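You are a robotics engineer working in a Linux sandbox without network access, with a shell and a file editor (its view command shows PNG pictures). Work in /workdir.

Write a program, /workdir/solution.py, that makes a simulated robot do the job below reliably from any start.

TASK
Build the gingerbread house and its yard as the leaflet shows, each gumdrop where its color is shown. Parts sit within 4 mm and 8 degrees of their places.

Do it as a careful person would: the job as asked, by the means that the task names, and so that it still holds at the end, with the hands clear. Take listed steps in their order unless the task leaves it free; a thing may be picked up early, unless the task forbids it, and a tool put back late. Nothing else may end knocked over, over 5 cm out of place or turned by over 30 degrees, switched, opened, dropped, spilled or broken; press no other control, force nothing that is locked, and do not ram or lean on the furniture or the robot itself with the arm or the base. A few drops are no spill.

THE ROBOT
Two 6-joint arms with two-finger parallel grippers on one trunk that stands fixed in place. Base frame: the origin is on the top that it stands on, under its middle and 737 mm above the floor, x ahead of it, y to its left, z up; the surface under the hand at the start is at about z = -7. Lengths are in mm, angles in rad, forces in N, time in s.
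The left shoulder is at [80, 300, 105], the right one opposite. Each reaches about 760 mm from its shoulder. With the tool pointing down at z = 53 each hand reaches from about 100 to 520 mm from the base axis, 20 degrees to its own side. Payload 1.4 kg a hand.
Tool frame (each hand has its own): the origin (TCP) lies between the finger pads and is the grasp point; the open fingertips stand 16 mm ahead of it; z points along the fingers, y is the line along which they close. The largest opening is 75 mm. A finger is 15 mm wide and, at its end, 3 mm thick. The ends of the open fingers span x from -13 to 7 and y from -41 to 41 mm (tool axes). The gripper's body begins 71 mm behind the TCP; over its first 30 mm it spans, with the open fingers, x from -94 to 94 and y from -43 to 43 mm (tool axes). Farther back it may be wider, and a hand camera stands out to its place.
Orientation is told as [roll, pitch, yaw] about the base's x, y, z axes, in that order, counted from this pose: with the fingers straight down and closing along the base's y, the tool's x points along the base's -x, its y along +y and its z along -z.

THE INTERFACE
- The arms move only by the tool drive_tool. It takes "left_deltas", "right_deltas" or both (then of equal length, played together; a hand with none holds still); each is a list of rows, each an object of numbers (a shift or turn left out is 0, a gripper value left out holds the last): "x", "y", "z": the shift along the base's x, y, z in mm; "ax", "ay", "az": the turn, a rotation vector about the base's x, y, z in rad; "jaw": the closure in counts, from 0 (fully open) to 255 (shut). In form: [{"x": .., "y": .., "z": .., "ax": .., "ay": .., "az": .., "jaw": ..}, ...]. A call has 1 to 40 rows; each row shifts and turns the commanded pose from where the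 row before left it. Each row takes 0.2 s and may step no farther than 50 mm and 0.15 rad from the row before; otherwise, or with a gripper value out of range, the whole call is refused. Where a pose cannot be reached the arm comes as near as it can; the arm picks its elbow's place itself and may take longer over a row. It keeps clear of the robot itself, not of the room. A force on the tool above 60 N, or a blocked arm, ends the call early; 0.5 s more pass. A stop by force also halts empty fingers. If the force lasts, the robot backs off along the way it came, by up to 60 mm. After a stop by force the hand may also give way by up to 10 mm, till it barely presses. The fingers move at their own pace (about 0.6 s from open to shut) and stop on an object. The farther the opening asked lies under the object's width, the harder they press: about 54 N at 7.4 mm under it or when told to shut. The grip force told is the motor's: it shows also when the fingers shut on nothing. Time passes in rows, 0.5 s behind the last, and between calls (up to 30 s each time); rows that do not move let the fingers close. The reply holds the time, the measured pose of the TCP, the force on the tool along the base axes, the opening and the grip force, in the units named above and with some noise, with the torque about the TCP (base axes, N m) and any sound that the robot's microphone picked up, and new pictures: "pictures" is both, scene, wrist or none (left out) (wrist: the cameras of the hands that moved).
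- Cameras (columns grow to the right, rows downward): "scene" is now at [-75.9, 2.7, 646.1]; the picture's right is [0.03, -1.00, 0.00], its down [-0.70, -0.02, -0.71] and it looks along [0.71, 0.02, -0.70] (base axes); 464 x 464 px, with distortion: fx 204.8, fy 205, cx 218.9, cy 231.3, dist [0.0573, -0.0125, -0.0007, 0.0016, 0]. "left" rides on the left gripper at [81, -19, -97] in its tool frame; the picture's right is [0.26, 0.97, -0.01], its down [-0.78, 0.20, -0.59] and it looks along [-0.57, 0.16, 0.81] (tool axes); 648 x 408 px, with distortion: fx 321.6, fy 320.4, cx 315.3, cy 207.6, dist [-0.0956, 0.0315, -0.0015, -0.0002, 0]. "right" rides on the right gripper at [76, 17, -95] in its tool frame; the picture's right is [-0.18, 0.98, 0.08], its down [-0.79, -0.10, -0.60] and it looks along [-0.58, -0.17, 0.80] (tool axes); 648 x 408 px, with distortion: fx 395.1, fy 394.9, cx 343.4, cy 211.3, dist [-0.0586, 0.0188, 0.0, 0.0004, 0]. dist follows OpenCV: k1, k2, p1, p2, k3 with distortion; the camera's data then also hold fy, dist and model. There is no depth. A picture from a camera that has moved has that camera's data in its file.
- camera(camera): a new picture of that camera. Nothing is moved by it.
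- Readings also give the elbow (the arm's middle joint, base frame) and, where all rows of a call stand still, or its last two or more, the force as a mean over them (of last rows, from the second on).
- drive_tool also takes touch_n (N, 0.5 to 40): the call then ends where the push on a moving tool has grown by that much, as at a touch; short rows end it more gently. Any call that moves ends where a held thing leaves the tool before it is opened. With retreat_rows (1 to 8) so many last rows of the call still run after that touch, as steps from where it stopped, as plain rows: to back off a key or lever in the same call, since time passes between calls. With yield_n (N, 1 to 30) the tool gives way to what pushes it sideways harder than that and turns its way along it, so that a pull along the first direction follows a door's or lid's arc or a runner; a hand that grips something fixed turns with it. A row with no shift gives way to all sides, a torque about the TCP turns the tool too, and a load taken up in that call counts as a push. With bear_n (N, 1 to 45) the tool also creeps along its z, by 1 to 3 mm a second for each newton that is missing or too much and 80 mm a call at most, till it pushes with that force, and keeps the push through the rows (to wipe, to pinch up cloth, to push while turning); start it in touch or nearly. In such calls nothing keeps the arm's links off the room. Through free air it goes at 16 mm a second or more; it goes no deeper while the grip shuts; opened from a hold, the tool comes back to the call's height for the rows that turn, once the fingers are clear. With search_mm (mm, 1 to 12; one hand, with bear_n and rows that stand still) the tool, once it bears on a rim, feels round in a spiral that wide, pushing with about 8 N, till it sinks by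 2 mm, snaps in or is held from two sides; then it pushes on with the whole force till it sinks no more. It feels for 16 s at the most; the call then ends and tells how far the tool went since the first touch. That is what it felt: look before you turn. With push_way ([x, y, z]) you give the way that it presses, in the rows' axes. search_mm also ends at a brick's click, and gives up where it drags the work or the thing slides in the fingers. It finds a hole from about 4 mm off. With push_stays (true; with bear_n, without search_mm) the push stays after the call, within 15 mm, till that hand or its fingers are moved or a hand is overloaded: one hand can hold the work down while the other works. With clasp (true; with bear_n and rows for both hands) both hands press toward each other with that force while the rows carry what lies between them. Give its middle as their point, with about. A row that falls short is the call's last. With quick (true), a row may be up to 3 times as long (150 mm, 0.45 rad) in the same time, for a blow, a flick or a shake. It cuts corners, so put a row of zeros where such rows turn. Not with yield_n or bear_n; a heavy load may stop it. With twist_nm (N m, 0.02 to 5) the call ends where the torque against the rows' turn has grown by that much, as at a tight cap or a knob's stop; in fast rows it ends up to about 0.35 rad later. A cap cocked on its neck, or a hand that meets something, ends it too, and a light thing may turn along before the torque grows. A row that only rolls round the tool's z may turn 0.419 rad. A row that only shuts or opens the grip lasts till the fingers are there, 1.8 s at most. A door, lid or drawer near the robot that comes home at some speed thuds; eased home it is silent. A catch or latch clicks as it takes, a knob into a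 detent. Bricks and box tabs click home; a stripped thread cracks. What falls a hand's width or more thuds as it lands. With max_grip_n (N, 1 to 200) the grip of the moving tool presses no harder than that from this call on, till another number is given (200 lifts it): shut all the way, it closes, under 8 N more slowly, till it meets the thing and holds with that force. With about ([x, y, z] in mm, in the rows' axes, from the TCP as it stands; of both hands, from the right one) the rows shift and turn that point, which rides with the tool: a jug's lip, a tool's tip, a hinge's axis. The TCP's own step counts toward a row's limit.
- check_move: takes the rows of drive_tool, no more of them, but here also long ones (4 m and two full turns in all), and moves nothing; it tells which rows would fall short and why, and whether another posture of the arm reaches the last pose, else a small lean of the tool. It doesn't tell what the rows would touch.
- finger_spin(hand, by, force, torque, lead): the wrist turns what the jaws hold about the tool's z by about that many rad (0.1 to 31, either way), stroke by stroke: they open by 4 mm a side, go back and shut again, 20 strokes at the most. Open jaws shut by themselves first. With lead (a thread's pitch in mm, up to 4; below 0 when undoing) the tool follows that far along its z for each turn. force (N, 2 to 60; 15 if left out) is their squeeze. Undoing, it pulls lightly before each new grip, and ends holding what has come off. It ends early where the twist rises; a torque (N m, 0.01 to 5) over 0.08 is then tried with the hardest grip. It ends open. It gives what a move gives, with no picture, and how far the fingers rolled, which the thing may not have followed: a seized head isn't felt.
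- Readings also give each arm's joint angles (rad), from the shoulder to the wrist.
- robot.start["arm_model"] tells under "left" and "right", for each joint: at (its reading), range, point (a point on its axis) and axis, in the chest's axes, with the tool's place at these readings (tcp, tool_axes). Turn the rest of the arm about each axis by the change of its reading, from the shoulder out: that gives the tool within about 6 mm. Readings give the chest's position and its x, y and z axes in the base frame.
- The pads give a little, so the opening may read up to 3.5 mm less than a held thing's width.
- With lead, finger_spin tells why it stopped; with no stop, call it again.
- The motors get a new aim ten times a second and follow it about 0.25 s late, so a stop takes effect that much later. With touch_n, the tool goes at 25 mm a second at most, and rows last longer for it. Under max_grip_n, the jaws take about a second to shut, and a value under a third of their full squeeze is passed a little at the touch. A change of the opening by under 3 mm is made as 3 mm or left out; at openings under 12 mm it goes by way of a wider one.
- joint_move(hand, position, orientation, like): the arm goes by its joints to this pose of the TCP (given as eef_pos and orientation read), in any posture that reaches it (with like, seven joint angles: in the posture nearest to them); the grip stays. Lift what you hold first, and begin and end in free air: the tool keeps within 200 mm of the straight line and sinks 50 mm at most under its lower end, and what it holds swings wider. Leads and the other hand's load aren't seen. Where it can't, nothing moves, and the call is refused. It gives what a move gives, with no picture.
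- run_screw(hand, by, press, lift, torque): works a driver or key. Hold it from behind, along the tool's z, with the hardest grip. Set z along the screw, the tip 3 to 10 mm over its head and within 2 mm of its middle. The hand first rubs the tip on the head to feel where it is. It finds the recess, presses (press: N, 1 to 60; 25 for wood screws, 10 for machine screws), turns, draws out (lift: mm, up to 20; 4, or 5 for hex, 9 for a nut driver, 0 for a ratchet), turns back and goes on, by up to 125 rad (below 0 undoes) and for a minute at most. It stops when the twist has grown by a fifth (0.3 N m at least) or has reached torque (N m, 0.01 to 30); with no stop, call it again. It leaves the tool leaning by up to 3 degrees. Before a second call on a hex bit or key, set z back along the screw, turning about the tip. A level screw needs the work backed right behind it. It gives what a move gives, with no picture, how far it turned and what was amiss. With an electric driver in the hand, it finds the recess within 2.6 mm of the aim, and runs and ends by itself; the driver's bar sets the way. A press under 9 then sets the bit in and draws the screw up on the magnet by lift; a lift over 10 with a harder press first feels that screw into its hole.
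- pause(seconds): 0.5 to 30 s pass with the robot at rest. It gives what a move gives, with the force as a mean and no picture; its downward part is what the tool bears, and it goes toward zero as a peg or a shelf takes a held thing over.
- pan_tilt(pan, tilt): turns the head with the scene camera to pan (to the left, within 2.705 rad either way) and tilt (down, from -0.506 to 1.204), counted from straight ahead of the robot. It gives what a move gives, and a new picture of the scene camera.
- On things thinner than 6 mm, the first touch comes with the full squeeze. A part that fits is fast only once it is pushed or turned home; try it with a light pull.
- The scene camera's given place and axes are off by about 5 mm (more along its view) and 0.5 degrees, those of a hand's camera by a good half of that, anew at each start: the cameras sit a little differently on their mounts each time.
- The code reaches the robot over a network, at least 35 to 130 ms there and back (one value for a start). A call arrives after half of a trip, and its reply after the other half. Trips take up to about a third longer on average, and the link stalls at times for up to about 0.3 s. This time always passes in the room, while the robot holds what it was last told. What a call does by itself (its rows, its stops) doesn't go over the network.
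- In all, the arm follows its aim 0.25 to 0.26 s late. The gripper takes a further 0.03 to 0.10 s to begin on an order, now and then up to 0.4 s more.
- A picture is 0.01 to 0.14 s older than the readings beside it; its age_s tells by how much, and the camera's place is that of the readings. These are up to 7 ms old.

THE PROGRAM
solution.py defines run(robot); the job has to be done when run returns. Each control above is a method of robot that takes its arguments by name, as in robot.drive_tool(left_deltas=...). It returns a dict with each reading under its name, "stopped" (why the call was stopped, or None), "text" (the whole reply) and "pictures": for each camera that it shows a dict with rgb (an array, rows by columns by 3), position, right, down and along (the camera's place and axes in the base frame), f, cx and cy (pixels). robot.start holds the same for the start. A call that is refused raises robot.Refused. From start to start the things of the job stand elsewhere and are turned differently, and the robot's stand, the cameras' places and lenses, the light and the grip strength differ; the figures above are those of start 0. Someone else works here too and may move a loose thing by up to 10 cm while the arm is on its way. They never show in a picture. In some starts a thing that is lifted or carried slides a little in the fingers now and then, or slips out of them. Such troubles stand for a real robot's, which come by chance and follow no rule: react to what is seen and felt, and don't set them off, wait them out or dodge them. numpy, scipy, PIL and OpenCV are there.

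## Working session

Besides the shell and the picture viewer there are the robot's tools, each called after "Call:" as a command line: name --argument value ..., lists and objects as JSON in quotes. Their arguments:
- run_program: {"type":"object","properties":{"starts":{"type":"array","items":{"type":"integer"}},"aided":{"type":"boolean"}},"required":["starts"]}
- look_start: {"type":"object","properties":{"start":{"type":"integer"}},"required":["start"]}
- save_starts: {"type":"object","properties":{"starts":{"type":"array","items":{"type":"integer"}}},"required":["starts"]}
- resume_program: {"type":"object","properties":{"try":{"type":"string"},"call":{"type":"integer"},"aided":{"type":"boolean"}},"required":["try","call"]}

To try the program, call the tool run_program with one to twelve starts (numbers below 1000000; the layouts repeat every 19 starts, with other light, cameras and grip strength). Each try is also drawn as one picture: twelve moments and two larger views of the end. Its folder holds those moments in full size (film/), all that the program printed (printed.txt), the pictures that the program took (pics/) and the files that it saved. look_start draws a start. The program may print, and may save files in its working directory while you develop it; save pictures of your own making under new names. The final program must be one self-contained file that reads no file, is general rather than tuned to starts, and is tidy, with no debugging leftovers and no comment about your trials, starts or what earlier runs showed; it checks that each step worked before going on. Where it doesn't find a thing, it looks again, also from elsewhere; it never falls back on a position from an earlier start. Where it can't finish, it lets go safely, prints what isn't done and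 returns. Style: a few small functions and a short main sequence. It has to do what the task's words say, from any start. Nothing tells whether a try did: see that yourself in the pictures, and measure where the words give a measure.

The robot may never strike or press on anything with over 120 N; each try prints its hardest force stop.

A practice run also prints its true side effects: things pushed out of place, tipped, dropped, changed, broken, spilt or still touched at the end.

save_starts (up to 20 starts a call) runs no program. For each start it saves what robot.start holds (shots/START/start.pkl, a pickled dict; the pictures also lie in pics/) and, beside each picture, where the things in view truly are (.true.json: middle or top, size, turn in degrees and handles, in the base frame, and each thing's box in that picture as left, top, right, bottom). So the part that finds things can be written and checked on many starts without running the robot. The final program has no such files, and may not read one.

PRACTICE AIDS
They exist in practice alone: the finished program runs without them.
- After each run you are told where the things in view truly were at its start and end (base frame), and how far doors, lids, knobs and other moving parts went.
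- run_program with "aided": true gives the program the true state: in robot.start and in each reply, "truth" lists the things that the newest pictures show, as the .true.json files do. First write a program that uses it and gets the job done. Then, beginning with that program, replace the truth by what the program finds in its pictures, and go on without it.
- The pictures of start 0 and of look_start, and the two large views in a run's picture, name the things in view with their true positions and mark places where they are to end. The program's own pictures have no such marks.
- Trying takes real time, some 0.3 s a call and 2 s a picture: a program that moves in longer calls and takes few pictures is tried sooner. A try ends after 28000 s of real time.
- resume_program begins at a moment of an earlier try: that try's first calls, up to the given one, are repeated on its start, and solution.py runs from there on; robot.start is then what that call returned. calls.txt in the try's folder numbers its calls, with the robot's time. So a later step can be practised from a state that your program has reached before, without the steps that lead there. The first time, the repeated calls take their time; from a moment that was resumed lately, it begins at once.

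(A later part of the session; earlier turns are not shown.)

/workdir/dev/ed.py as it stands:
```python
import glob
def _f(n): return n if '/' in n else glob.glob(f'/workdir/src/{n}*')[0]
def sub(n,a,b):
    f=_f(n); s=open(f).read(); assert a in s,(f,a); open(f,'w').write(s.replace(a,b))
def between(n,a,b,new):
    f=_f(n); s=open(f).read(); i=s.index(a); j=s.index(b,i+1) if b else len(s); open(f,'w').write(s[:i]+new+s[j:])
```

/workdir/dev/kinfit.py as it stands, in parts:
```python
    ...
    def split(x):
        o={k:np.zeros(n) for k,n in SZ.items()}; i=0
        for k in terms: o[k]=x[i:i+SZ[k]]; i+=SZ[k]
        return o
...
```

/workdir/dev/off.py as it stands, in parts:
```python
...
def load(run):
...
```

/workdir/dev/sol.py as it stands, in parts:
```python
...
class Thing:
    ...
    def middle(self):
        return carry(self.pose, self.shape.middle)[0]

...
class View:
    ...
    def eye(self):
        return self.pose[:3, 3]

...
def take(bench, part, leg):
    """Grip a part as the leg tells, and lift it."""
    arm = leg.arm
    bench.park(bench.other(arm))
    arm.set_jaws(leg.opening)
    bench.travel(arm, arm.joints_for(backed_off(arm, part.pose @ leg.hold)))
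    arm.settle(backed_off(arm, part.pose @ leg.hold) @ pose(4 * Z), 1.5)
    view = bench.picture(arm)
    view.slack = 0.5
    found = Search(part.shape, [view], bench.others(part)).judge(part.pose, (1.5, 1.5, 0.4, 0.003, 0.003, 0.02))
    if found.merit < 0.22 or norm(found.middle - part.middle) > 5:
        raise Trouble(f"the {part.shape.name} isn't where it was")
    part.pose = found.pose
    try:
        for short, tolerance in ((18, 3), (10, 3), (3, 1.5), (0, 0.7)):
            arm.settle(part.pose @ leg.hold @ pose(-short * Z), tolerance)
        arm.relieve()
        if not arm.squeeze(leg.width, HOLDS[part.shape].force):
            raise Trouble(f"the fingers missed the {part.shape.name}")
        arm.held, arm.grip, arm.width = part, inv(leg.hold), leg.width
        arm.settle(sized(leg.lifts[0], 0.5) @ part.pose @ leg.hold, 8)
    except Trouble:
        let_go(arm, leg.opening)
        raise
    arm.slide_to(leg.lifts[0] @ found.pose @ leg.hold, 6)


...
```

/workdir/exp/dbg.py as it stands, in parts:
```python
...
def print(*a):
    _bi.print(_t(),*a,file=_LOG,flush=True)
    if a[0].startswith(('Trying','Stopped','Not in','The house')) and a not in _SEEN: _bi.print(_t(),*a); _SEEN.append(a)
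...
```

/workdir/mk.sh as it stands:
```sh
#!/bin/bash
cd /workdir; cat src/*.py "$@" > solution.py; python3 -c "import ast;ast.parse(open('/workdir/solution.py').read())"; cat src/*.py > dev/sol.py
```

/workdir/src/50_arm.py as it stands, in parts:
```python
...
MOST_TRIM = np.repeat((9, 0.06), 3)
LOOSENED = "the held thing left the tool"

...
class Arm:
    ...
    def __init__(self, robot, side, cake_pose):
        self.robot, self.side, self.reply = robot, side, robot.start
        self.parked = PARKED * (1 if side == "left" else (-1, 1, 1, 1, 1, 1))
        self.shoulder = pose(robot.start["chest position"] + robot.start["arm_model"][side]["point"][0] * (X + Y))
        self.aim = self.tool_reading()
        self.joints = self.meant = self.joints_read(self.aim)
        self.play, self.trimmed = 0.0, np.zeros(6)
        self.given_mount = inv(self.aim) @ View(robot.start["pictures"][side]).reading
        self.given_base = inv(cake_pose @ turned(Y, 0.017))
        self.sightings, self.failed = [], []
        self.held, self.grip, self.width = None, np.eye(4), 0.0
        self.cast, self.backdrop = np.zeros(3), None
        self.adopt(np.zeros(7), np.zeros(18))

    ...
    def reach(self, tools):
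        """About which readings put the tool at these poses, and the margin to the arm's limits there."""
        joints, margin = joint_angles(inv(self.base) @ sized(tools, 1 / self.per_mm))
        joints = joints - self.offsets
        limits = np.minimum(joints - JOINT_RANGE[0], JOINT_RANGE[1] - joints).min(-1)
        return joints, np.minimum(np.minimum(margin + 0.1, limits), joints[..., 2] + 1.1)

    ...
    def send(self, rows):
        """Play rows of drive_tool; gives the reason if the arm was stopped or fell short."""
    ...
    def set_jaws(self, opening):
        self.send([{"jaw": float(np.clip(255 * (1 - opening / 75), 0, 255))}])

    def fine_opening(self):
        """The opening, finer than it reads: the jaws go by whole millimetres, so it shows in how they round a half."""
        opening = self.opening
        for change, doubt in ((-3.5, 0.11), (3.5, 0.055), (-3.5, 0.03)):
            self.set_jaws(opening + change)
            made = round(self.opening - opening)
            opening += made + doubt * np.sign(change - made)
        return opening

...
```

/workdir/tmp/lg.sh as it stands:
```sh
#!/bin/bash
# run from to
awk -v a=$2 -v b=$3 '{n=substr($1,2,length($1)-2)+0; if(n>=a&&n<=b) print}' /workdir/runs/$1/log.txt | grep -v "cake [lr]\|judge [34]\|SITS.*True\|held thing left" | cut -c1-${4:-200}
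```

Call:
resume_program --try "038_start14" --call 724

```text
start 14: the program ran to its end; ended at 2602 s after 1095 calls; force stops 0; side effects: ginger red is still touched; picture: runs/047_start14/film.png
truly, at the start (base frame, mm): gingerbread gable middle [385.0, 214.0, 58.0], turned 83.0 degrees; gingerbread wall middle [280.0, 217.0, 36.0], turned 85.0 degrees; gingerbread fence middle [390.0, 345.0, 20.0], turned 66.0 degrees; gingerbread tree middle [299.0, 342.0, 39.0], turned -103.0 degrees; gingerbread roof middle [217.0, -257.0, 22.0], turned 96.0 degrees; gingerbread gable middle [468.0, 196.0, 58.0], turned 84.0 degrees; gingerbread wall middle [317.0, 204.0, 36.0], turned 88.0 degrees; gingerbread fence middle [502.0, 318.0, 20.0], turned 98.0 degrees; gingerbread tree middle [330.0, 337.0, 39.0], turned 97.0 degrees; gingerbread roof middle [307.0, -238.0, 22.0], turned 102.0 degrees; chocolate ridge middle [395.0, -258.0, 17.0], turned -96.0 degrees; green gumdrop middle [442.0, -123.0, 13.0], turned -112.0 degrees; yellow gumdrop middle [425.0, -417.0, 13.0], turned 21.0 degrees; purple gumdrop middle [372.0, -466.0, 2.0], turned 24.0 degrees; marzipan pumpkin middle [436.0, -158.0, 17.0], turned 11.0 degrees; pastry work board middle [340.0, -24.0, 5.0], turned -96.0 degrees
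truly, at the end (base frame, mm): gingerbread gable middle [376.0, -28.0, 66.0], turned 84.0 degrees; gingerbread wall middle [339.0, 15.0, 44.0], turned 174.0 degrees; gingerbread fence middle [225.0, 66.0, 27.0], turned -96.0 degrees; gingerbread tree middle [326.0, -123.0, 47.0], turned 84.0 degrees; gingerbread roof middle [331.0, -63.0, 95.0], turned 174.0 degrees; gingerbread gable middle [295.0, -20.0, 66.0], turned 84.0 degrees; gingerbread fence middle [210.0, -92.0, 27.0], turned -96.0 degrees; gingerbread tree middle [345.0, 76.0, 47.0], turned -96.0 degrees; gingerbread roof middle [340.0, 15.0, 95.0], turned 174.0 degrees; chocolate ridge middle [335.0, -24.0, 113.0], turned 174.0 degrees; wafer chimney middle [336.0, -24.0, 127.0], turned 171.0 degrees; red gumdrop middle [271.0, -439.0, 13.0], turned -136.0 degrees; yellow gumdrop middle [425.0, -417.0, 13.0], turned 21.0 degrees; purple gumdrop middle [372.0, -466.0, 2.0], turned 24.0 degrees; marzipan pumpkin middle [256.0, -96.0, 25.0], turned 18.0 degrees; iced cake board middle [306.0, -21.0, 12.0], turned -96.0 degrees
80 [ 0 32 25 12 10  1  0  0  0]
[(21.7, 21.1, 0.1), (24.81, 25.2, 0.1), (21.76, 22.2, 0.0), (16.6, 16.3, 0.0), (25.2, 25.2, 0.0), (21.7, 21.1, 0.1), (24.81, 25.2, 0.0), (21.76, 22.2, 0.1), (15.6, 15.5, 1.9)]
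[]
```

```bash
cd /workdir && grep -n "fine_opening" src/*.py && ./mk.sh exp/dbg.py && ls runs | tail -3
```

```text
src/50_arm.py:248:    def fine_opening(self):
src/50_arm.py:265:            opening, spare = (self.fine_opening(), 0.38) if force < 5 else (self.opening, 0.3)
045_start53
046_start53
047_start14
```

```bash
cd /workdir && sed -n 1,33p src/70_plan.py && sed -n 69,118p src/70_plan.py
```

```text
# ---------------------------------------------------------------- planning how to hold a part

# Points of a finger's pad in the tool's frame, the share by which the fingers open, and a cost for holding a part so.
PADS = np.array([(-3, 0, 5, 1, 0), (-2, 0, 9, 1, 0.1), (-1.5, 0, 12, 1, 0.3), (-1.5, 0, 14, 1, 0.7), (2.5, 0, 13.5, 1, 0.8),
                 (-6.5, 0, 13.5, 1, 0.8), (-1.5, 0, 14, 0.6, 1.1), (3.5, 0, 14.5, 0.6, 1.5), (-7, 0, 14.5, 0.6, 1.5)])
BACKED_OFF = pose(np.outer((0, 12, 24, 32, 40), -Z))


class Holds:
    """All the ways in which the fingers can hold one kind of part.

    A pinch is: its point, the way across the part (degrees about z, from x, and out of level),
    the width there, how much wider the fingers may open, and a cost. The entry is the depth of the part's seat."""

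    def __init__(self, symmetry, force, entry, pinches):
        self.symmetries, self.force, self.entry = turned(Z, np.arange(symmetry) * 2 * np.pi / symmetry), force, entry
        flips = (-90, 90) if symmetry == 2 else [90]
        pinch, pad, flip, tilt = np.int32(grid(range(len(pinches)), range(len(PADS)), flips, range(-180, 180, 10))).T
        pinches, pads = np.array(pinches, float)[pinch], PADS[pad]
        across, slant, self.widths, wider, costs = pinches.T[3:]
        turns = turned(Z, np.radians(across + flip)) @ turned(X, np.radians(slant)) @ turned(Y, np.radians(tilt))
        self.tools = pose(pinches[:, :3]) @ turns @ FINGERS_DOWN @ pose(-pads[:, :3])
        self.openings, self.costs = self.widths + wider * pads[:, 3], costs + pads[:, 4]


def faces(*points):
    return [(0, y, z, 0, 0, 6, 11, y / 60) for y, z in points]


def top_and_bottom(height, x=0, slant=90):
    return [(x, 0, height / 2, 0, side * slant, height, 8, 8.5 - slant / 20) for side in (1, -1)]


    def passages(self, tools):
        """The poses that the hand passes on its way in and out."""
        lifted = [sized(self.lift, share) @ tools for share in (0.4, 1)]
        return np.stack([tools @ back for back in BACKED_OFF[:3]] + lifted + [tools @ BACKED_OFF[-1]], 1)

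    def full_costs(self, rows):
        """The least cost of each of these holds, with what it adds that things stand near or in the camera's way."""
        which, turns = np.nonzero(~self.checked[rows])
        if len(which):
            joints = self.arm.joints_for(self.passages(self.frames[turns] @ self.holds.tools[rows[which]]))
            openings = np.c_[self.holds.openings, self.holds.widths + 1][rows[which]].repeat((joints.shape[1], 1), 1)
            centres, radii = self.arm.balls(np.hstack([joints, joints[:, :1]]), openings)
            gaps = np.minimum(clearance(self.things[:-1], centres[..., 3:, :], 1.25 * radii[3:], 8).min(1),
                              clearance(self.things[-1:], centres[:, :3], radii, 8).min(1) * 2)
            gaps = np.minimum(gaps, self.arm.gap_to_robot(joints, openings[:, :1]).min(1) / 3 - 1)
            self.costs[rows[which], turns] += barred(gaps < -1) + np.interp(gaps, (-1, 0.5, 1.5, 3, 8), (7, 1.5, 0.65, 0.25, 0))
            eyes = (self.arm.frames(joints[:, 1])[:, 6] @ self.arm.mount)[:, :3, 3]
            sight = np.linspace(self.things[-1].middle + 10 * Z, eyes, 12, axis=1)[:, 1:]
            self.costs[rows[which], turns] += ramp(clearance(self.things[:-1], sight, 0, 10), 9, 3)
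            self.checked[rows] = True
        return self.costs[rows].min(1)


def plan_leg(start, end):
    """The best hold for taking a part from one site to another; its cost is infinite if there is none."""
    holds = start.holds
    rough = start.costs.min(1) + end.costs.min(1)
    best, cost = cheapest(holds.costs + rough, lambda rows: start.full_costs(rows) + end.full_costs(rows) - rough[rows])
    if best is None:
        return SimpleNamespace(cost=cost)
    turn = holds.symmetries[start.costs[best].argmin()]
    return SimpleNamespace(arm=start.arm, hold=turn @ holds.tools[best], width=holds.widths[best], opening=holds.openings[best],
                           end=end.frames[end.costs[best].argmin()] @ inv(turn), lifts=(start.lift, end.lift), cost=cost)


def stages(bench, part, count=600):
    """Poses in which the part can stand on a free, level spot beside the cake board; the freest come first."""
    spots = RANDOM.uniform((-200, -400, 0), (180, 400, 0), (count, 3))
    frames = pose(spots + np.outer(ground(spots), Z)) @ turned(Z, RANDOM.uniform(0, 2 * np.pi, count))
    under = ground(carry(frames, grid(*zip(part.shape.low - 12, part.shape.high + 12))))
    gaps = clearance(bench.scenery(part)[2:], carry(frames, part.shape.skin[:150, :3]), 0, 40)
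    usable = (np.ptp(under, axis=1) == 0) & (gaps > 12)
    return frames[usable][np.argsort((abs(spots[:, 1]) / 12 - under[:, 0] / 2 - gaps + RANDOM.uniform(0, 30, count))[usable])]


def grounded(shape, frame):
    """The pose, shifted so that the shape rests on the origin."""
    return pose(-carry(frame, shape.middle)[0] * (X + Y) - carry(frame, shape.edges[:, :3]).min(0) * Z) @ frame
```

```bash
cd /workdir && PYTHONPATH=dev python3 - <<'E'
from ed import *
sub('50','((-3.5, 0.11), (3.5, 0.055), (-3.5, 0.03))','((-3.5, 0.11), (3.5, 0.055))')
sub('50','(self.fine_opening(), 0.38)','(self.fine_opening(), 0.37)')
E
./mk.sh exp/dbg.py; sed -n 245,275p src/50_arm.py
```

```text
    def set_jaws(self, opening):
        self.send([{"jaw": float(np.clip(255 * (1 - opening / 75), 0, 255))}])

    def fine_opening(self):
        """The opening, finer than it reads: the jaws go by whole millimetres, so it shows in how they round a half."""
        opening = self.opening
        for change, doubt in ((-3.5, 0.11), (3.5, 0.055)):
            self.set_jaws(opening + change)
            made = round(self.opening - opening)
            opening += made + doubt * np.sign(change - made)
        return opening

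    def squeeze(self, width, force):
        """Shut the fingers a little farther each time, till they press a part of this width with about this force.

        Jaws that are left half a millimetre short of what is asked would go on to a hard grip, so each step is asked
        as wide as it can be. A soft part is first nudged into the middle."""
        wide, nudges = self.opening, 3 * (force < 3)
        aim = width / self.per_mm - 0.7 - force / 7 + nudges
        for _ in range(5 + nudges):
            opening, spare = (self.fine_opening(), 0.37) if force < 5 else (self.opening, 0.3)
            aim = opening - round(opening - aim)
            self.set_jaws(aim + spare)
            if self.grip_force >= min(force - 0.8, 9):
                return 1.5 < self.opening * self.per_mm < width + 2.5
            self.set_jaws(wide)
            aim -= 0.8
        return False


SHARED_SIGMA = np.r_[[15] * 3, 0.01, 0.01, 0.05, 0.04]
```

Call:
run_program --starts '[100,101,102,103,104,105,106,107,108,109,110,53]'

```text
start 100: the simulator could not run this start; take another

start 101: the simulator could not run this start; take another

start 102: the program ran to its end; ended at 2342 s after 1049 calls; force stops 0; side effects: none; picture: runs/048_start102/film.png
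truly, at the start (base frame, mm): gingerbread gable middle [388.0, 158.0, 63.0], turned 85.0 degrees; gingerbread wall middle [285.0, 166.0, 41.0], turned 81.0 degrees; gingerbread fence middle [390.0, 306.0, 25.0], turned 100.0 degrees; gingerbread tree middle [262.0, 339.0, 44.0], turned 87.0 degrees; gingerbread roof middle [254.0, -271.0, 27.0], turned 89.0 degrees; gingerbread gable middle [491.0, 160.0, 63.0], turned 95.0 degrees; gingerbread wall middle [320.0, 169.0, 41.0], turned 90.0 degrees; gingerbread fence middle [459.0, 310.0, 25.0], turned 73.0 degrees; gingerbread tree middle [344.0, 309.0, 44.0], turned 87.0 degrees; gingerbread roof middle [344.0, -294.0, 27.0], turned 91.0 degrees; chocolate ridge middle [431.0, -284.0, 22.0], turned 82.0 degrees; wafer chimney middle [188.0, -329.0, 30.0], turned 130.0 degrees; red gumdrop middle [480.0, -445.0, 18.0], turned -43.0 degrees; yellow gumdrop middle [402.0, -467.0, 18.0], turned -4.0 degrees; purple gumdrop middle [361.0, -379.0, 18.0], turned 143.0 degrees; marzipan pumpkin middle [294.0, -407.0, 22.0], turned 162.0 degrees
truly, at the end (base frame, mm): gingerbread gable middle [387.0, -66.0, 71.0], turned 87.0 degrees; gingerbread wall middle [349.0, -25.0, 49.0], turned 176.0 degrees; gingerbread fence middle [232.0, 23.0, 33.0], turned 86.0 degrees; gingerbread tree middle [341.0, -166.0, 52.0], turned 87.0 degrees; gingerbread roof middle [350.0, -24.0, 101.0], turned 177.0 degrees; gingerbread gable middle [305.0, -61.0, 71.0], turned 87.0 degrees; gingerbread wall middle [344.0, -103.0, 49.0], turned -3.0 degrees; gingerbread fence middle [222.0, -137.0, 33.0], turned -94.0 degrees; gingerbread tree middle [352.0, 38.0, 52.0], turned -94.0 degrees; gingerbread roof middle [345.0, -103.0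, 101.0], turned 177.0 degrees; chocolate ridge middle [347.0, -62.0, 119.0], turned -3.0 degrees; wafer chimney middle [348.0, -62.0, 133.0], turned -104.0 degrees; red gumdrop middle [269.0, -39.0, 26.0], turned -103.0 degrees; green gumdrop middle [267.0, -79.0, 26.0], turned 99.0 degrees; yellow gumdrop middle [232.0, -37.0, 26.0], turned -146.0 degrees; purple gumdrop middle [229.0, -77.0, 26.0], turned 43.0 degrees
[526] Trying again: the right arm has no free way.
[1049] The house and its yard are built.

start 103: the program ran to its end; ended at 2049 s after 929 calls; force stops 0; side effects: none; picture: runs/048_start103/film.png
truly, at the start (base frame, mm): gingerbread gable middle [356.0, 233.0, 61.0], turned 91.0 degrees; gingerbread wall middle [220.0, 232.0, 39.0], turned 91.0 degrees; gingerbread fence middle [341.0, 352.0, 23.0], turned 94.0 degrees; gingerbread roof middle [241.0, -235.0, 25.0], turned 103.0 degrees; gingerbread gable middle [424.0, 234.0, 61.0], turned 91.0 degrees; gingerbread wall middle [288.0, 233.0, 39.0], turned -90.0 degrees; gingerbread fence middle [437.0, 360.0, 23.0], turned 89.0 degrees; gingerbread tree middle [268.0, 390.0, 42.0], turned 86.0 degrees; gingerbread roof middle [325.0, -217.0, 25.0], turned 88.0 degrees; chocolate ridge middle [395.0, -211.0, 20.0], turned 101.0 degrees; red gumdrop middle [414.0, -374.0, 16.0], turned -27.0 degrees; green gumdrop middle [466.0, -234.0, 16.0], turned -44.0 degrees; yellow gumdrop middle [478.0, -385.0, 16.0], turned 123.0 degrees; purple gumdrop middle [318.0, -410.0, 16.0], turned -164.0 degrees; pastry work board middle [320.0, 0.0, 8.0], turned -89.0 degrees; gingerbread house leaflet middle [593.0, 27.0, 127.0], turned -89.0 degrees
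truly, at the end (base frame, mm): gingerbread gable middle [355.0, 0.0, 69.0], turned 91.0 degrees; gingerbread wall middle [314.0, 38.0, 47.0], turned -180.0 degrees; gingerbread fence middle [195.0, 78.0, 30.0], turned 91.0 degrees; gingerbread tree middle [317.0, -102.0, 50.0], turned 91.0 degrees; gingerbread roof middle [316.0, -40.0, 98.0], turned 1.0 degrees; gingerbread gable middle [274.0, -1.0, 69.0], turned 91.0 degrees; gingerbread wall middle [314.0, -40.0, 47.0], turned 1.0 degrees; gingerbread fence middle [198.0, -82.0, 30.0], turned -89.0 degrees; gingerbread tree middle [314.0, 101.0, 50.0], turned -89.0 degrees; gingerbread roof middle [314.0, 39.0, 98.0], turned -179.0 degrees; chocolate ridge middle [316.0, 0.0, 116.0], turned 1.0 degrees; wafer chimney middle [316.0, 1.0, 130.0], turned 79.0 degrees; red gumdrop middle [237.0, 18.0, 24.0], turned -133.0 degrees; green gumdrop middle [237.0, -21.0, 24.0], turned -19.0 degrees; yellow gumdrop middle [200.0, 17.0, 24.0], turned -19.0 degrees; purple gumdrop middle [201.0, -21.0, 24.0], turned -76.0 degrees
[929] The house and its yard are built.

start 104: the simulator could not run this start; take another

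start 105: the simulator could not run this start; take another

start 106: the program ran to its end; ended at 2232 s after 1024 calls; force stops 0; side effects: none; picture: runs/048_start106/film.png
truly, at the start (base frame, mm): gingerbread gable middle [424.0, 262.0, 55.0], turned 79.0 degrees; gingerbread wall middle [276.0, 281.0, 33.0], turned 86.0 degrees; gingerbread fence middle [419.0, 405.0, 17.0], turned 84.0 degrees; gingerbread tree middle [266.0, 402.0, 36.0], turned -105.0 degrees; gingerbread roof middle [243.0, -171.0, 19.0], turned -95.0 degrees; gingerbread gable middle [488.0, 248.0, 55.0], turned 85.0 degrees; gingerbread wall middle [355.0, 266.0, 33.0], turned 86.0 degrees; gingerbread fence middle [498.0, 374.0, 17.0], turned 71.0 degrees; gingerbread tree middle [332.0, 396.0, 36.0], turned 101.0 degrees; gingerbread roof middle [334.0, -169.0, 19.0], turned -82.0 degrees; chocolate ridge middle [415.0, -174.0, 15.0], turned 124.0 degrees; wafer chimney middle [500.0, -99.0, 22.0], turned -4.0 degrees; red gumdrop middle [180.0, -17.0, -1.0], turned -77.0 degrees; green gumdrop middle [499.0, -61.0, 11.0], turned 163.0 degrees; yellow gumdrop middle [460.0, -306.0, 11.0], turned 4.0 degrees; purple gumdrop middle [358.0, -288.0, 11.0], turned 128.0 degrees
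truly, at the end (base frame, mm): gingerbread gable middle [389.0, 43.0, 62.0], turned -94.0 degrees; gingerbread wall middle [352.0, 85.0, 41.0], turned 176.0 degrees; gingerbread fence middle [240.0, 133.0, 25.0], turned 86.0 degrees; gingerbread tree middle [343.0, -53.0, 44.0], turned 86.0 degrees; gingerbread roof middle [347.0, 7.0, 91.0], turned -4.0 degrees; gingerbread gable middle [309.0, 49.0, 62.0], turned 86.0 degrees; gingerbread wall middle [346.0, 7.0, 41.0], turned 176.0 degrees; gingerbread fence middle [228.0, -24.0, 25.0], turned -94.0 degrees; gingerbread tree middle [357.0, 144.0, 44.0], turned -94.0 degrees; gingerbread roof middle [352.0, 85.0, 91.0], turned -4.0 degrees; chocolate ridge middle [350.0, 46.0, 109.0], turned 176.0 degrees; wafer chimney middle [351.0, 46.0, 123.0], turned 27.0 degrees; red gumdrop middle [276.0, 70.0, 19.0], turned -64.0 degrees; green gumdrop middle [273.0, 33.0, 19.0], turned 58.0 degrees; yellow gumdrop middle [238.0, 73.0, 19.0], turned 69.0 degrees; purple gumdrop middle [236.0, 35.0, 19.0], turned 17.0 degrees
[1024] The house and its yard are built.

start 107: the program ran to its end; ended at 2355 s after 1032 calls; force stops 0; side effects: none; picture: runs/048_start107/film.png
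truly, at the start (base frame, mm): gingerbread gable middle [351.0, 242.0, 63.0], turned 86.0 degrees; gingerbread wall middle [218.0, 250.0, 41.0], turned 86.0 degrees; gingerbread fence middle [337.0, 382.0, 25.0], turned 73.0 degrees; gingerbread roof middle [184.0, -206.0, 27.0], turned 68.0 degrees; gingerbread gable middle [406.0, 249.0, 63.0], turned 86.0 degrees; gingerbread wall middle [309.0, 242.0, 41.0], turned 87.0 degrees; gingerbread fence middle [446.0, 371.0, 25.0], turned 95.0 degrees; gingerbread tree middle [293.0, 379.0, 44.0], turned 86.0 degrees; gingerbread roof middle [279.0, -220.0, 27.0], turned 85.0 degrees; chocolate ridge middle [367.0, -229.0, 23.0], turned -95.0 degrees; wafer chimney middle [400.0, -290.0, 30.0], turned 92.0 degrees; red gumdrop middle [286.0, -373.0, 19.0], turned -72.0 degrees; green gumdrop middle [448.0, -311.0, 7.0], turned -26.0 degrees; purple gumdrop middle [404.0, -152.0, 19.0], turned 6.0 degrees; pastry work board middle [298.0, 16.0, 10.0], turned -94.0 degrees; iced cake board middle [265.0, 18.0, 17.0], turned -94.0 degrees
truly, at the end (base frame, mm): gingerbread gable middle [334.0, 14.0, 70.0], turned 86.0 degrees; gingerbread wall middle [297.0, 54.0, 49.0], turned 176.0 degrees; gingerbread fence middle [183.0, 102.0, 33.0], turned -93.0 degrees; gingerbread tree middle [288.0, -82.0, 52.0], turned 86.0 degrees; gingerbread roof middle [293.0, -22.0, 99.0], turned 176.0 degrees; gingerbread gable middle [254.0, 19.0, 70.0], turned 86.0 degrees; gingerbread wall middle [292.0, -22.0, 49.0], turned 176.0 degrees; gingerbread fence middle [173.0, -55.0, 33.0], turned 87.0 degrees; gingerbread tree middle [300.0, 114.0, 52.0], turned -93.0 degrees; gingerbread roof middle [297.0, 55.0, 99.0], turned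 176.0 degrees; chocolate ridge middle [294.0, 17.0, 117.0], turned 177.0 degrees; wafer chimney middle [294.0, 18.0, 130.0], turned 150.0 degrees; yellow gumdrop middle [182.0, 43.0, 26.0], turned 9.0 degrees; marzipan pumpkin middle [217.0, -57.0, 30.0], turned -34.0 degrees; iced cake board middle [265.0, 18.0, 17.0], turned -94.0 degrees; pastry work board middle [298.0, 16.0, 10.0], turned -94.0 degrees
[670] Trying again: the pumpkin isn't where it was.
[1032] The house and its yard are built.

start 108: the program ran to its end; ended at 2168 s after 983 calls; force stops 0; side effects: none; picture: runs/048_start108/film.png
truly, at the start (base frame, mm): gingerbread gable middle [352.0, 226.0, 61.0], turned 87.0 degrees; gingerbread wall middle [241.0, 229.0, 40.0], turned 101.0 degrees; gingerbread fence middle [358.0, 357.0, 24.0], turned 87.0 degrees; gingerbread tree middle [247.0, 365.0, 43.0], turned 92.0 degrees; gingerbread roof middle [211.0, -210.0, 27.0], turned 97.0 degrees; gingerbread gable middle [397.0, 212.0, 61.0], turned 105.0 degrees; gingerbread wall middle [302.0, 226.0, 40.0], turned 83.0 degrees; gingerbread fence middle [445.0, 347.0, 24.0], turned 103.0 degrees; gingerbread tree middle [293.0, 360.0, 43.0], turned 92.0 degrees; gingerbread roof middle [291.0, -228.0, 27.0], turned 96.0 degrees; chocolate ridge middle [369.0, -219.0, 22.0], turned -93.0 degrees; red gumdrop middle [401.0, -300.0, 18.0], turned 47.0 degrees; green gumdrop middle [359.0, -306.0, 18.0], turned -16.0 degrees; yellow gumdrop middle [354.0, -360.0, 18.0], turned 67.0 degrees; purple gumdrop middle [157.0, -228.0, 18.0], turned -77.0 degrees; gingerbread house leaflet middle [580.0, 31.0, 124.0], turned -95.0 degrees
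truly, at the end (base frame, mm): gingerbread gable middle [261.0, 7.0, 69.0], turned 88.0 degrees; gingerbread wall middle [301.0, 42.0, 48.0], turned 178.0 degrees; gingerbread fence middle [190.0, 86.0, 32.0], turned -93.0 degrees; gingerbread tree middle [296.0, -93.0, 50.0], turned -93.0 degrees; gingerbread roof middle [302.0, 43.0, 97.0], turned 178.0 degrees; gingerbread gable middle [339.0, 3.0, 69.0], turned 88.0 degrees; gingerbread wall middle [299.0, -33.0, 48.0], turned 178.0 degrees; gingerbread fence middle [183.0, -68.0, 32.0], turned -92.0 degrees; gingerbread tree middle [305.0, 101.0, 50.0], turned -93.0 degrees; gingerbread roof middle [300.0, -33.0, 97.0], turned 178.0 degrees; chocolate ridge middle [299.0, 5.0, 114.0], turned 177.0 degrees; wafer chimney middle [299.0, 5.0, 128.0], turned -158.0 degrees; red gumdrop middle [226.0, 26.0, 26.0], turned 99.0 degrees; green gumdrop middle [224.0, -10.0, 26.0], turned 15.0 degrees; yellow gumdrop middle [190.0, 27.0, 26.0], turned -97.0 degrees; purple gumdrop middle [189.0, -10.0, 26.0], turned 103.0 degrees
[983] The house and its yard are built.

start 109: the simulator could not run this start; take another

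start 110: the program ran to its end; ended at 2771 s after 1258 calls; force stops 0; side effects: none; picture: runs/048_start110/film.png
truly, at the start (base frame, mm): gingerbread gable middle [342.0, 237.0, 60.0], turned 92.0 degrees; gingerbread wall middle [226.0, 221.0, 38.0], turned 91.0 degrees; gingerbread fence middle [382.0, 339.0, 22.0], turned 84.0 degrees; gingerbread tree middle [210.0, 371.0, 41.0], turned 93.0 degrees; gingerbread roof middle [248.0, -241.0, 24.0], turned 79.0 degrees; gingerbread gable middle [405.0, 231.0, 60.0], turned 86.0 degrees; gingerbread wall middle [293.0, 221.0, 38.0], turned 91.0 degrees; gingerbread fence middle [406.0, 359.0, 22.0], turned 84.0 degrees; gingerbread tree middle [307.0, 354.0, 41.0], turned 82.0 degrees; gingerbread roof middle [337.0, -231.0, 24.0], turned 90.0 degrees; chocolate ridge middle [414.0, -243.0, 19.0], turned 100.0 degrees; wafer chimney middle [459.0, -180.0, 27.0], turned -161.0 degrees; green gumdrop middle [176.0, -255.0, 15.0], turned -75.0 degrees; purple gumdrop middle [364.0, -453.0, 4.0], turned 156.0 degrees; marzipan pumpkin middle [435.0, -401.0, 19.0], turned 143.0 degrees; pastry work board middle [324.0, -11.0, 7.0], turned -89.0 degrees
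truly, at the end (base frame, mm): gingerbread gable middle [279.0, -11.0, 68.0], turned 90.0 degrees; gingerbread wall middle [319.0, 28.0, 46.0], turned -180.0 degrees; gingerbread fence middle [201.0, 68.0, 29.0], turned -89.0 degrees; gingerbread tree middle [320.0, -111.0, 49.0], turned -89.0 degrees; gingerbread roof middle [320.0, -50.0, 97.0], turned -180.0 degrees; gingerbread gable middle [360.0, -11.0, 68.0], turned 90.0 degrees; gingerbread wall middle [320.0, -50.0, 46.0], turned -180.0 degrees; gingerbread fence middle [202.0, -92.0, 29.0], turned -90.0 degrees; gingerbread tree middle [319.0, 89.0, 49.0], turned -90.0 degrees; gingerbread roof middle [321.0, 28.0, 97.0], turned -180.0 degrees; chocolate ridge middle [319.0, -10.0, 115.0], turned -180.0 degrees; wafer chimney middle [318.0, -9.0, 129.0], turned -133.0 degrees; green gumdrop middle [242.0, -31.0, 23.0], turned 140.0 degrees; yellow gumdrop middle [205.0, 8.0, 23.0], turned 130.0 degrees; purple gumdrop middle [205.0, -31.0, 23.0], turned 30.0 degrees; marzipan pumpkin middle [247.0, -90.0, 27.0], turned -167.0 degrees
[1018] Trying again: the left arm has no free way.
[1258] The house and its yard are built.

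start 53: the program ran to its end; ended at 3114 s after 1426 calls; force stops 0; side effects: ginger yellow broken; picture: runs/048_start53/film.png
truly, at the start (base frame, mm): gingerbread gable middle [342.0, 237.0, 60.0], turned 92.0 degrees; gingerbread wall middle [226.0, 221.0, 38.0], turned 91.0 degrees; gingerbread fence middle [382.0, 339.0, 22.0], turned 84.0 degrees; gingerbread roof middle [248.0, -241.0, 24.0], turned 79.0 degrees; gingerbread gable middle [405.0, 231.0, 60.0], turned 86.0 degrees; gingerbread wall middle [293.0, 221.0, 38.0], turned 91.0 degrees; gingerbread fence middle [406.0, 359.0, 22.0], turned 84.0 degrees; gingerbread tree middle [307.0, 354.0, 41.0], turned 82.0 degrees; gingerbread roof middle [337.0, -231.0, 24.0], turned 90.0 degrees; chocolate ridge middle [414.0, -243.0, 19.0], turned 100.0 degrees; wafer chimney middle [459.0, -180.0, 27.0], turned -161.0 degrees; green gumdrop middle [176.0, -255.0, 15.0], turned -75.0 degrees; purple gumdrop middle [364.0, -453.0, 4.0], turned 156.0 degrees; marzipan pumpkin middle [435.0, -401.0, 19.0], turned 143.0 degrees; pastry work board middle [324.0, -11.0, 7.0], turned -89.0 degrees; iced cake board middle [290.0, -11.0, 14.0], turned -89.0 degrees
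truly, at the end (base frame, mm): gingerbread gable middle [279.0, -11.0, 68.0], turned 91.0 degrees; gingerbread wall middle [319.0, 28.0, 46.0], turned -179.0 degrees; gingerbread fence middle [201.0, 68.0, 29.0], turned -89.0 degrees; gingerbread tree middle [321.0, -111.0, 49.0], turned -89.0 degrees; gingerbread roof middle [320.0, -50.0, 97.0], turned 1.0 degrees; gingerbread gable middle [361.0, -10.0, 68.0], turned 91.0 degrees; gingerbread wall middle [320.0, -50.0, 46.0], turned -179.0 degrees; gingerbread fence middle [203.0, -90.0, 29.0], turned -90.0 degrees; gingerbread tree middle [319.0, 91.0, 49.0], turned -89.0 degrees; gingerbread roof middle [322.0, 29.0, 97.0], turned -179.0 degrees; chocolate ridge middle [319.0, -11.0, 115.0], turned -180.0 degrees; wafer chimney middle [319.0, -11.0, 129.0], turned -129.0 degrees; red gumdrop middle [243.0, 8.0, 23.0], turned 56.0 degrees; green gumdrop middle [243.0, -31.0, 23.0], turned -10.0 degrees; yellow gumdrop middle [206.0, 7.0, 20.0], turned 133.0 degrees; purple gumdrop middle [206.0, -31.0, 23.0], turned 36.0 degrees
[468] Trying again: the ridge doesn't go into its place.
[629] Trying again: the right arm has no free way.
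[1169] Trying again: the fingers missed the yellow gumdrop.
[1426] The house and its yard are built.
```

```bash
cd /workdir; ls -d runs/048*; ls -la runs/048_start100 2>/dev/null | head; free -g; grep -n "grip \(True\|False\)\|Trying\|PLAN" runs/048_start53/log.txt | tail -28 | cut -c1-260
```

```text
runs/048_start100
runs/048_start101
runs/048_start102
runs/048_start103
runs/048_start104
runs/048_start105
runs/048_start106
runs/048_start107
runs/048_start108
runs/048_start109
runs/048_start110
runs/048_start53
total 124
drwxr-xr-x   4 agent agent   4096 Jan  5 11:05 .
drwxr-xr-x 114 agent agent   4096 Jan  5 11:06 ..
drwxr-xr-x   2 agent agent   4096 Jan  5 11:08 .link
-rw-r--r--   1 agent agent      0 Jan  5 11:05 log.txt
drwxr-xr-x   2 agent agent   4096 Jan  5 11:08 pics
-rw-r--r--   1 agent agent      0 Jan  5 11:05 printed.txt
-rw-r--r--   1 agent agent 106583 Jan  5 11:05 solution.py
               total        used        free      shared  buff/cache   available
Mem:               3           0           3           0           0           3
Swap:              0           0           0
160:[660]    grip True w6.0 4.8/12.0
169:[692]   PLAN left cost 0.2 to [ 28.8 100.2   0. ] hold [-0.  -4.5 45.7] tilts 20 20
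171:[703]    grip True w6.0 5.2/17.5
179:[732]   PLAN left cost 0.2 to [163.  79.  -8.] hold [-0.   2.1 47.4] tilts 10 10
181:[742]    grip True w6.0 5.2/17.4
189:[776]   PLAN right cost 0.4 to [  28.8 -100.2    0. ] hold [-0.   5.1 44.8] tilts 30 30
191:[788]    grip True w6.0 5.2/14.1
199:[813]   PLAN right cost 1.2 to [-43.5 -78.9   0. ] hold [ 0.2  0.9 24.5] tilts 10 10
201:[842]    grip True w28.2 34.2/0.1 30.4/0.0 34.2/0.1 29.2/0.0 34.2/0.1 28.4/0.0 34.2/0.0 27.6/1.3 34.4/0.1 27.2/4.0
207:[892]    grip False w28.2 34.0/0.1 30.0/0.1 34.0/0.1 29.2/0.0 34.0/0.0 28.0/0.1 34.0/0.2 27.2/0.0 34.0/0.0 26.0/0.0 34.0/0.1 25.2/0.1 34.0/0.1 24.0/0.0 34.0/0.1 23.2/0.2
211:[899]   PLAN right cost 1.5 to [148.9  -6.1  -4. ] hold [-13.7   0.   13.4] tilts 22 41
214:[927]    grip True w15.6 22.0/0.1 18.0/0.1 22.0/0.1 17.2/0.0 22.0/0.1 16.0/0.1 22.0/0.0 15.2/0.7 21.2/0.0 14.6/2.2
221:[995]    grip False w15.6 22.6/0.1 17.6/0.0 22.6/0.0 16.6/0.0 22.6/0.1 15.6/0.1 22.6/0.0 14.6/0.0 22.6/0.0 13.6/0.0 22.6/0.0 12.6/0.0 22.6/0.1 11.6/0.2 22.6/0.0 10.6/0.1
224:[1002]   PLAN left cost 1.7 to [-48.2  19.2   0. ] hold [ 1.4  0.4 24.9] tilts 20 20
226:[1032]    grip True w15.6 21.2/0.0 17.2/0.0 21.2/0.0 16.2/0.1 21.2/0.1 15.2/0.4 21.2/0.0 14.6/1.8
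234:[1063]   PLAN right cost 1.8 to [-48.2 -19.2   0. ] hold [ 1.   0.6 24.9] tilts 30 30
236:[1089]    grip True w15.6 22.6/0.1 17.6/0.1 22.6/0.0 16.6/0.0 22.6/0.3 15.6/0.4 21.6/0.1 14.8/1.7
248:[1126]   PLAN right cost 21.0 to [-187.7 -136.4  -16. ] hold [-15.9  -1.8  11.1] tilts 24 51
251:[1167]    grip False w18.6 19.2/1.4 22.2/0.0 18.8/3.2 19.8/0.7 19.2/1.8 19.0/0.1 20.0/0.0 18.0/0.0 20.0/0.0 17.0/0.2 20.0/0.1 16.0/0.0 20.0/0.1 15.0/0.0 20.0/0.1 14.0/0.1
252:[1169] Trying again: the fingers missed the yellow gumdrop.
287:[1192]   PLAN right cost 9.0 to [   3.2 -358.6   -4. ] hold [-14.3   3.8  11.7] tilts 26 41
290:[1220]    grip True w15.6 20.0/0.0 18.0/0.0 20.0/0.0 17.0/0.0 20.0/0.0 16.0/0.0 19.0/0.0 15.2/1.0 19.2/0.1 14.6/3.0
295:[1273]    grip False w15.6 17.6/0.1 17.6/0.1 17.6/0.0 16.6/0.1 17.6/0.0 15.6/0.1 17.6/0.1 14.6/0.0 17.6/0.1 13.6/0.1 17.6/0.0 12.6/0.0 17.6/0.1 11.6/0.2 17.6/0.1 10.6/0.1
298:[1280]   PLAN right cost 1.3 to [-84.8  19.2   0. ] hold [-1.4  0.4 24. ] tilts 0 0
300:[1305]    grip True w15.6 21.6/0.1 17.6/0.1 21.6/0.1 16.6/0.0 21.6/0.0 15.8/0.1 21.8/0.0 15.0/1.5
305:[1358]    grip False w15.6 22.0/0.0 18.0/0.0 22.0/0.0 17.2/0.1 22.0/0.2 16.0/0.1 22.0/0.1 15.2/0.1 22.0/0.1 14.0/0.0 22.0/0.1 13.2/0.1 22.0/0.1 12.0/0.0 22.0/0.1 11.0/0.1
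309:[1365]   PLAN right cost 1.1 to [-84.8 -19.2   0. ] hold [-1.1  1.1 24. ] tilts 0 0
312:[1393]    grip True w15.6 22.0/0.1 18.0/0.0 22.0/0.1 17.2/0.0 22.0/0.0 16.0/0.0 22.0/0.1 15.2/0.7 21.2/0.0 14.6/2.3
```

```bash
cd /workdir && PYTHONPATH=dev python3 - <<'E'
from ed import *
s=open('src/50_arm.py').read()
a=s.index('    def set_jaws(self, opening):'); b=s.index('\n\nSHARED_SIGMA')
new='''    def set_jaws(self, opening):
        """The jaws go by whole millimetres from where they stand; the notch is one of the openings that they can reach."""
        self.notch = self.opening if self.grip_force > 2 else self.notch + max(self.grip_force - 0.15, 0) / JAW_STIFFNESS
        self.send([{"jaw": float(np.clip(255 * (1 - opening / 75), 0, 255))}])

    def gauge_jaws(self, opening):
        """Set the jaws in free air, and find their notch finer than it reads, by how they round half a millimetre."""
        self.set_jaws(opening + 11)
        self.notch = self.opening
        for doubt in (0.11, 0.055):
            self.set_jaws(self.notch - 3.5)
            made = round(self.notch - self.opening)
            self.notch += doubt * np.sign(made - 3.5) - made
        self.set_jaws(opening)

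    def squeeze(self, width, force):
        """Shut the fingers a little farther each time, till they press a part of this width with about this force.

        Jaws that are left half a millimetre short of what is asked would go on to a hard grip, so each step is asked
        as wide as it can be. A soft part is first nudged into the middle."""
        wide, nudges = self.opening, 3 * (force < 3)
        aim = width / self.per_mm - 0.7 - force / 7 + nudges
        for _ in range(5 + nudges):
            aim = self.notch + round(aim - self.notch)
            self.set_jaws(aim + 0.36)
            if self.grip_force >= min(force - 0.8, 9):
                return 1.5 < self.opening * self.per_mm < width + 2.5
            self.set_jaws(wide)
            aim -= 0.8
        return False
'''
open('src/50_arm.py','w').write(s[:a]+new+s[b:])
sub('50','LOOSENED = ','JAW_STIFFNESS = 5.0\nLOOSENED = ')
sub('50','self.held, self.grip, self.width = None, np.eye(4), 0.0','self.held, self.grip, self.width, self.notch = None, np.eye(4), 0.0, 0.0')
sub('80','''    arm.set_jaws(leg.opening)
    bench.travel''','''    arm.gauge_jaws(leg.opening)
    bench.travel''')
E
./mk.sh exp/dbg.py; python3 - <<'E'
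import pickle,numpy as np,glob
for f in sorted(glob.glob('/workdir/runs/048*/shots.pkl')):
    tr=pickle.load(open(f,'rb'))[5]; t=[(r['time'],n+1,tag) for n,(c,tag,k,r) in enumerate(tr) if r.get('time')]
    g=sorted([(round(b[0]-a[0]),b[1],b[2][:12]) for a,b in zip(t,t[1:])])[::-1][:4]; print(f.split('/')[-2],g)
E
tmp/lg.sh 048_start53 370 470 150 | head -50
```

```text
048_start102 [(31, 800, 'take green g'), (31, 747, 'take green g'), (23, 884, 'take green g'), (19, 75, 'leaflet')]
048_start103 [(33, 597, 'put tree'), (17, 792, 'inspect yell'), (16, 620, 'inspect pump'), (16, 408, 'inspect chim')]
048_start106 [(35, 790, 'take red gum'), (20, 877, 'put green gu'), (18, 77, 'survey'), (15, 675, 'inspect tree')]
048_start107 [(31, 667, 'take pumpkin'), (23, 892, 'put green gu'), (21, 760, 'take red gum'), (20, 809, 'take green g')]
048_start108 [(21, 85, 'survey'), (20, 820, 'take green g'), (20, 760, 'take red gum'), (19, 815, 'inspect gree')]
048_start110 [(31, 940, 'take yellow '), (29, 1038, 'take yellow '), (27, 736, 'take red gum'), (23, 968, 'put yellow g')]
048_start53 [(31, 1193, 'take yellow '), (31, 1127, 'take yellow '), (26, 900, 'take red gum'), (19, 810, 'inspect pump')]
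[370] INSPECT ridge [ 127.7 -271.3    7.8] moved 40.5 tilt 0 q0.52 m0.17
[372] INSPECT ridge [ 120.8 -231.9    6.6] moved 40.0 tilt 0 q0.61 m0.26
[374] INSPECT ridge [ 120.9 -231.9    6.4] moved 0.3 tilt 0 q0.62 m0.30
[374]   PLAN right cost 2.5 to [28.8  0.  96.1] hold [ 1.7 -0.  20.8] tilts 20 20
[378]    judge 1 (0.4 -0.3 -0.0 | 0.0 0.0 -0.1) q0.67 m0.37
[387]    grip True w21.2 20.4/15.2
[395]    held 2 (7.0 -0.3 -2.7 | -0.5 0.3 -0.4) q0.43 m0.57
[398]    held 2 (-3.9 0.0 -0.3 | -0.3 0.5 -0.0) q0.47 m0.31
[402]    held 2 (-2.1 -0.1 0.4 | -0.2 -0.7 0.4) q0.68 m0.40
[405]    held 2 (-5.8 0.4 0.3 | -0.2 0.1 -0.2) q0.42 m0.27
[408]    held 2 (-0.3 0.0 1.6 | -0.4 -0.7 0.4) q0.45 m0.34
[411]    held 2 (0.6 -0.0 -0.4 | -0.3 -0.4 0.1) q0.47 m0.21
[419]    lower 1.2,0.5,12.6/0 1.6,1.2,12.1/-0 W2.0,1.4,12.1/2 2.0,1.7,12.1/2 W2.1,1.8,11.9/-0 2.2,1.6,12.3/1
[422]    held 2 (0.4 -0.3 0.0 | -0.4 -0.0 0.0) q0.41 m0.30
[425]    held 2 (-0.1 0.1 0.0 | -0.2 -0.0 0.0) q0.50 m0.27
[434]    lower 1.3,0.4,12.5/1 1.5,0.7,11.9/1 W1.8,1.0,12.0/1 1.5,0.6,12.0/1 W1.3,0.9,12.3/-0 1.4,0.6,12.0/2
[438]    held 2 (-0.0 -0.2 0.2 | -0.2 0.1 -0.0) q0.44 m0.30
[445]    lower 0.2,0.9,12.4/1 0.6,1.2,12.3/2 W1.4,0.8,12.1/0 1.6,1.0,11.9/3 W1.9,1.1,12.1/-1 1.7,1.1,12.2/2
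[448]    held 2 (-0.5 -0.3 0.5 | -0.4 -0.0 0.0) q0.45 m0.25
[451]    held 2 (0.7 0.3 -0.5 | 0.0 -0.3 -0.1) q0.51 m0.22
[458]    lower 1.0,0.1,12.6/1 1.6,1.1,12.2/1 W1.7,1.5,12.4/2 1.9,1.7,12.2/2 W1.6,0.7,12.3/0 2.0,0.8,12.2/4
[465]    held 2 (0.2 -0.2 -1.9 | 0.2 0.7 -0.4) q0.49 m0.32
[468] Trying again: the ridge doesn't go into its place.
```

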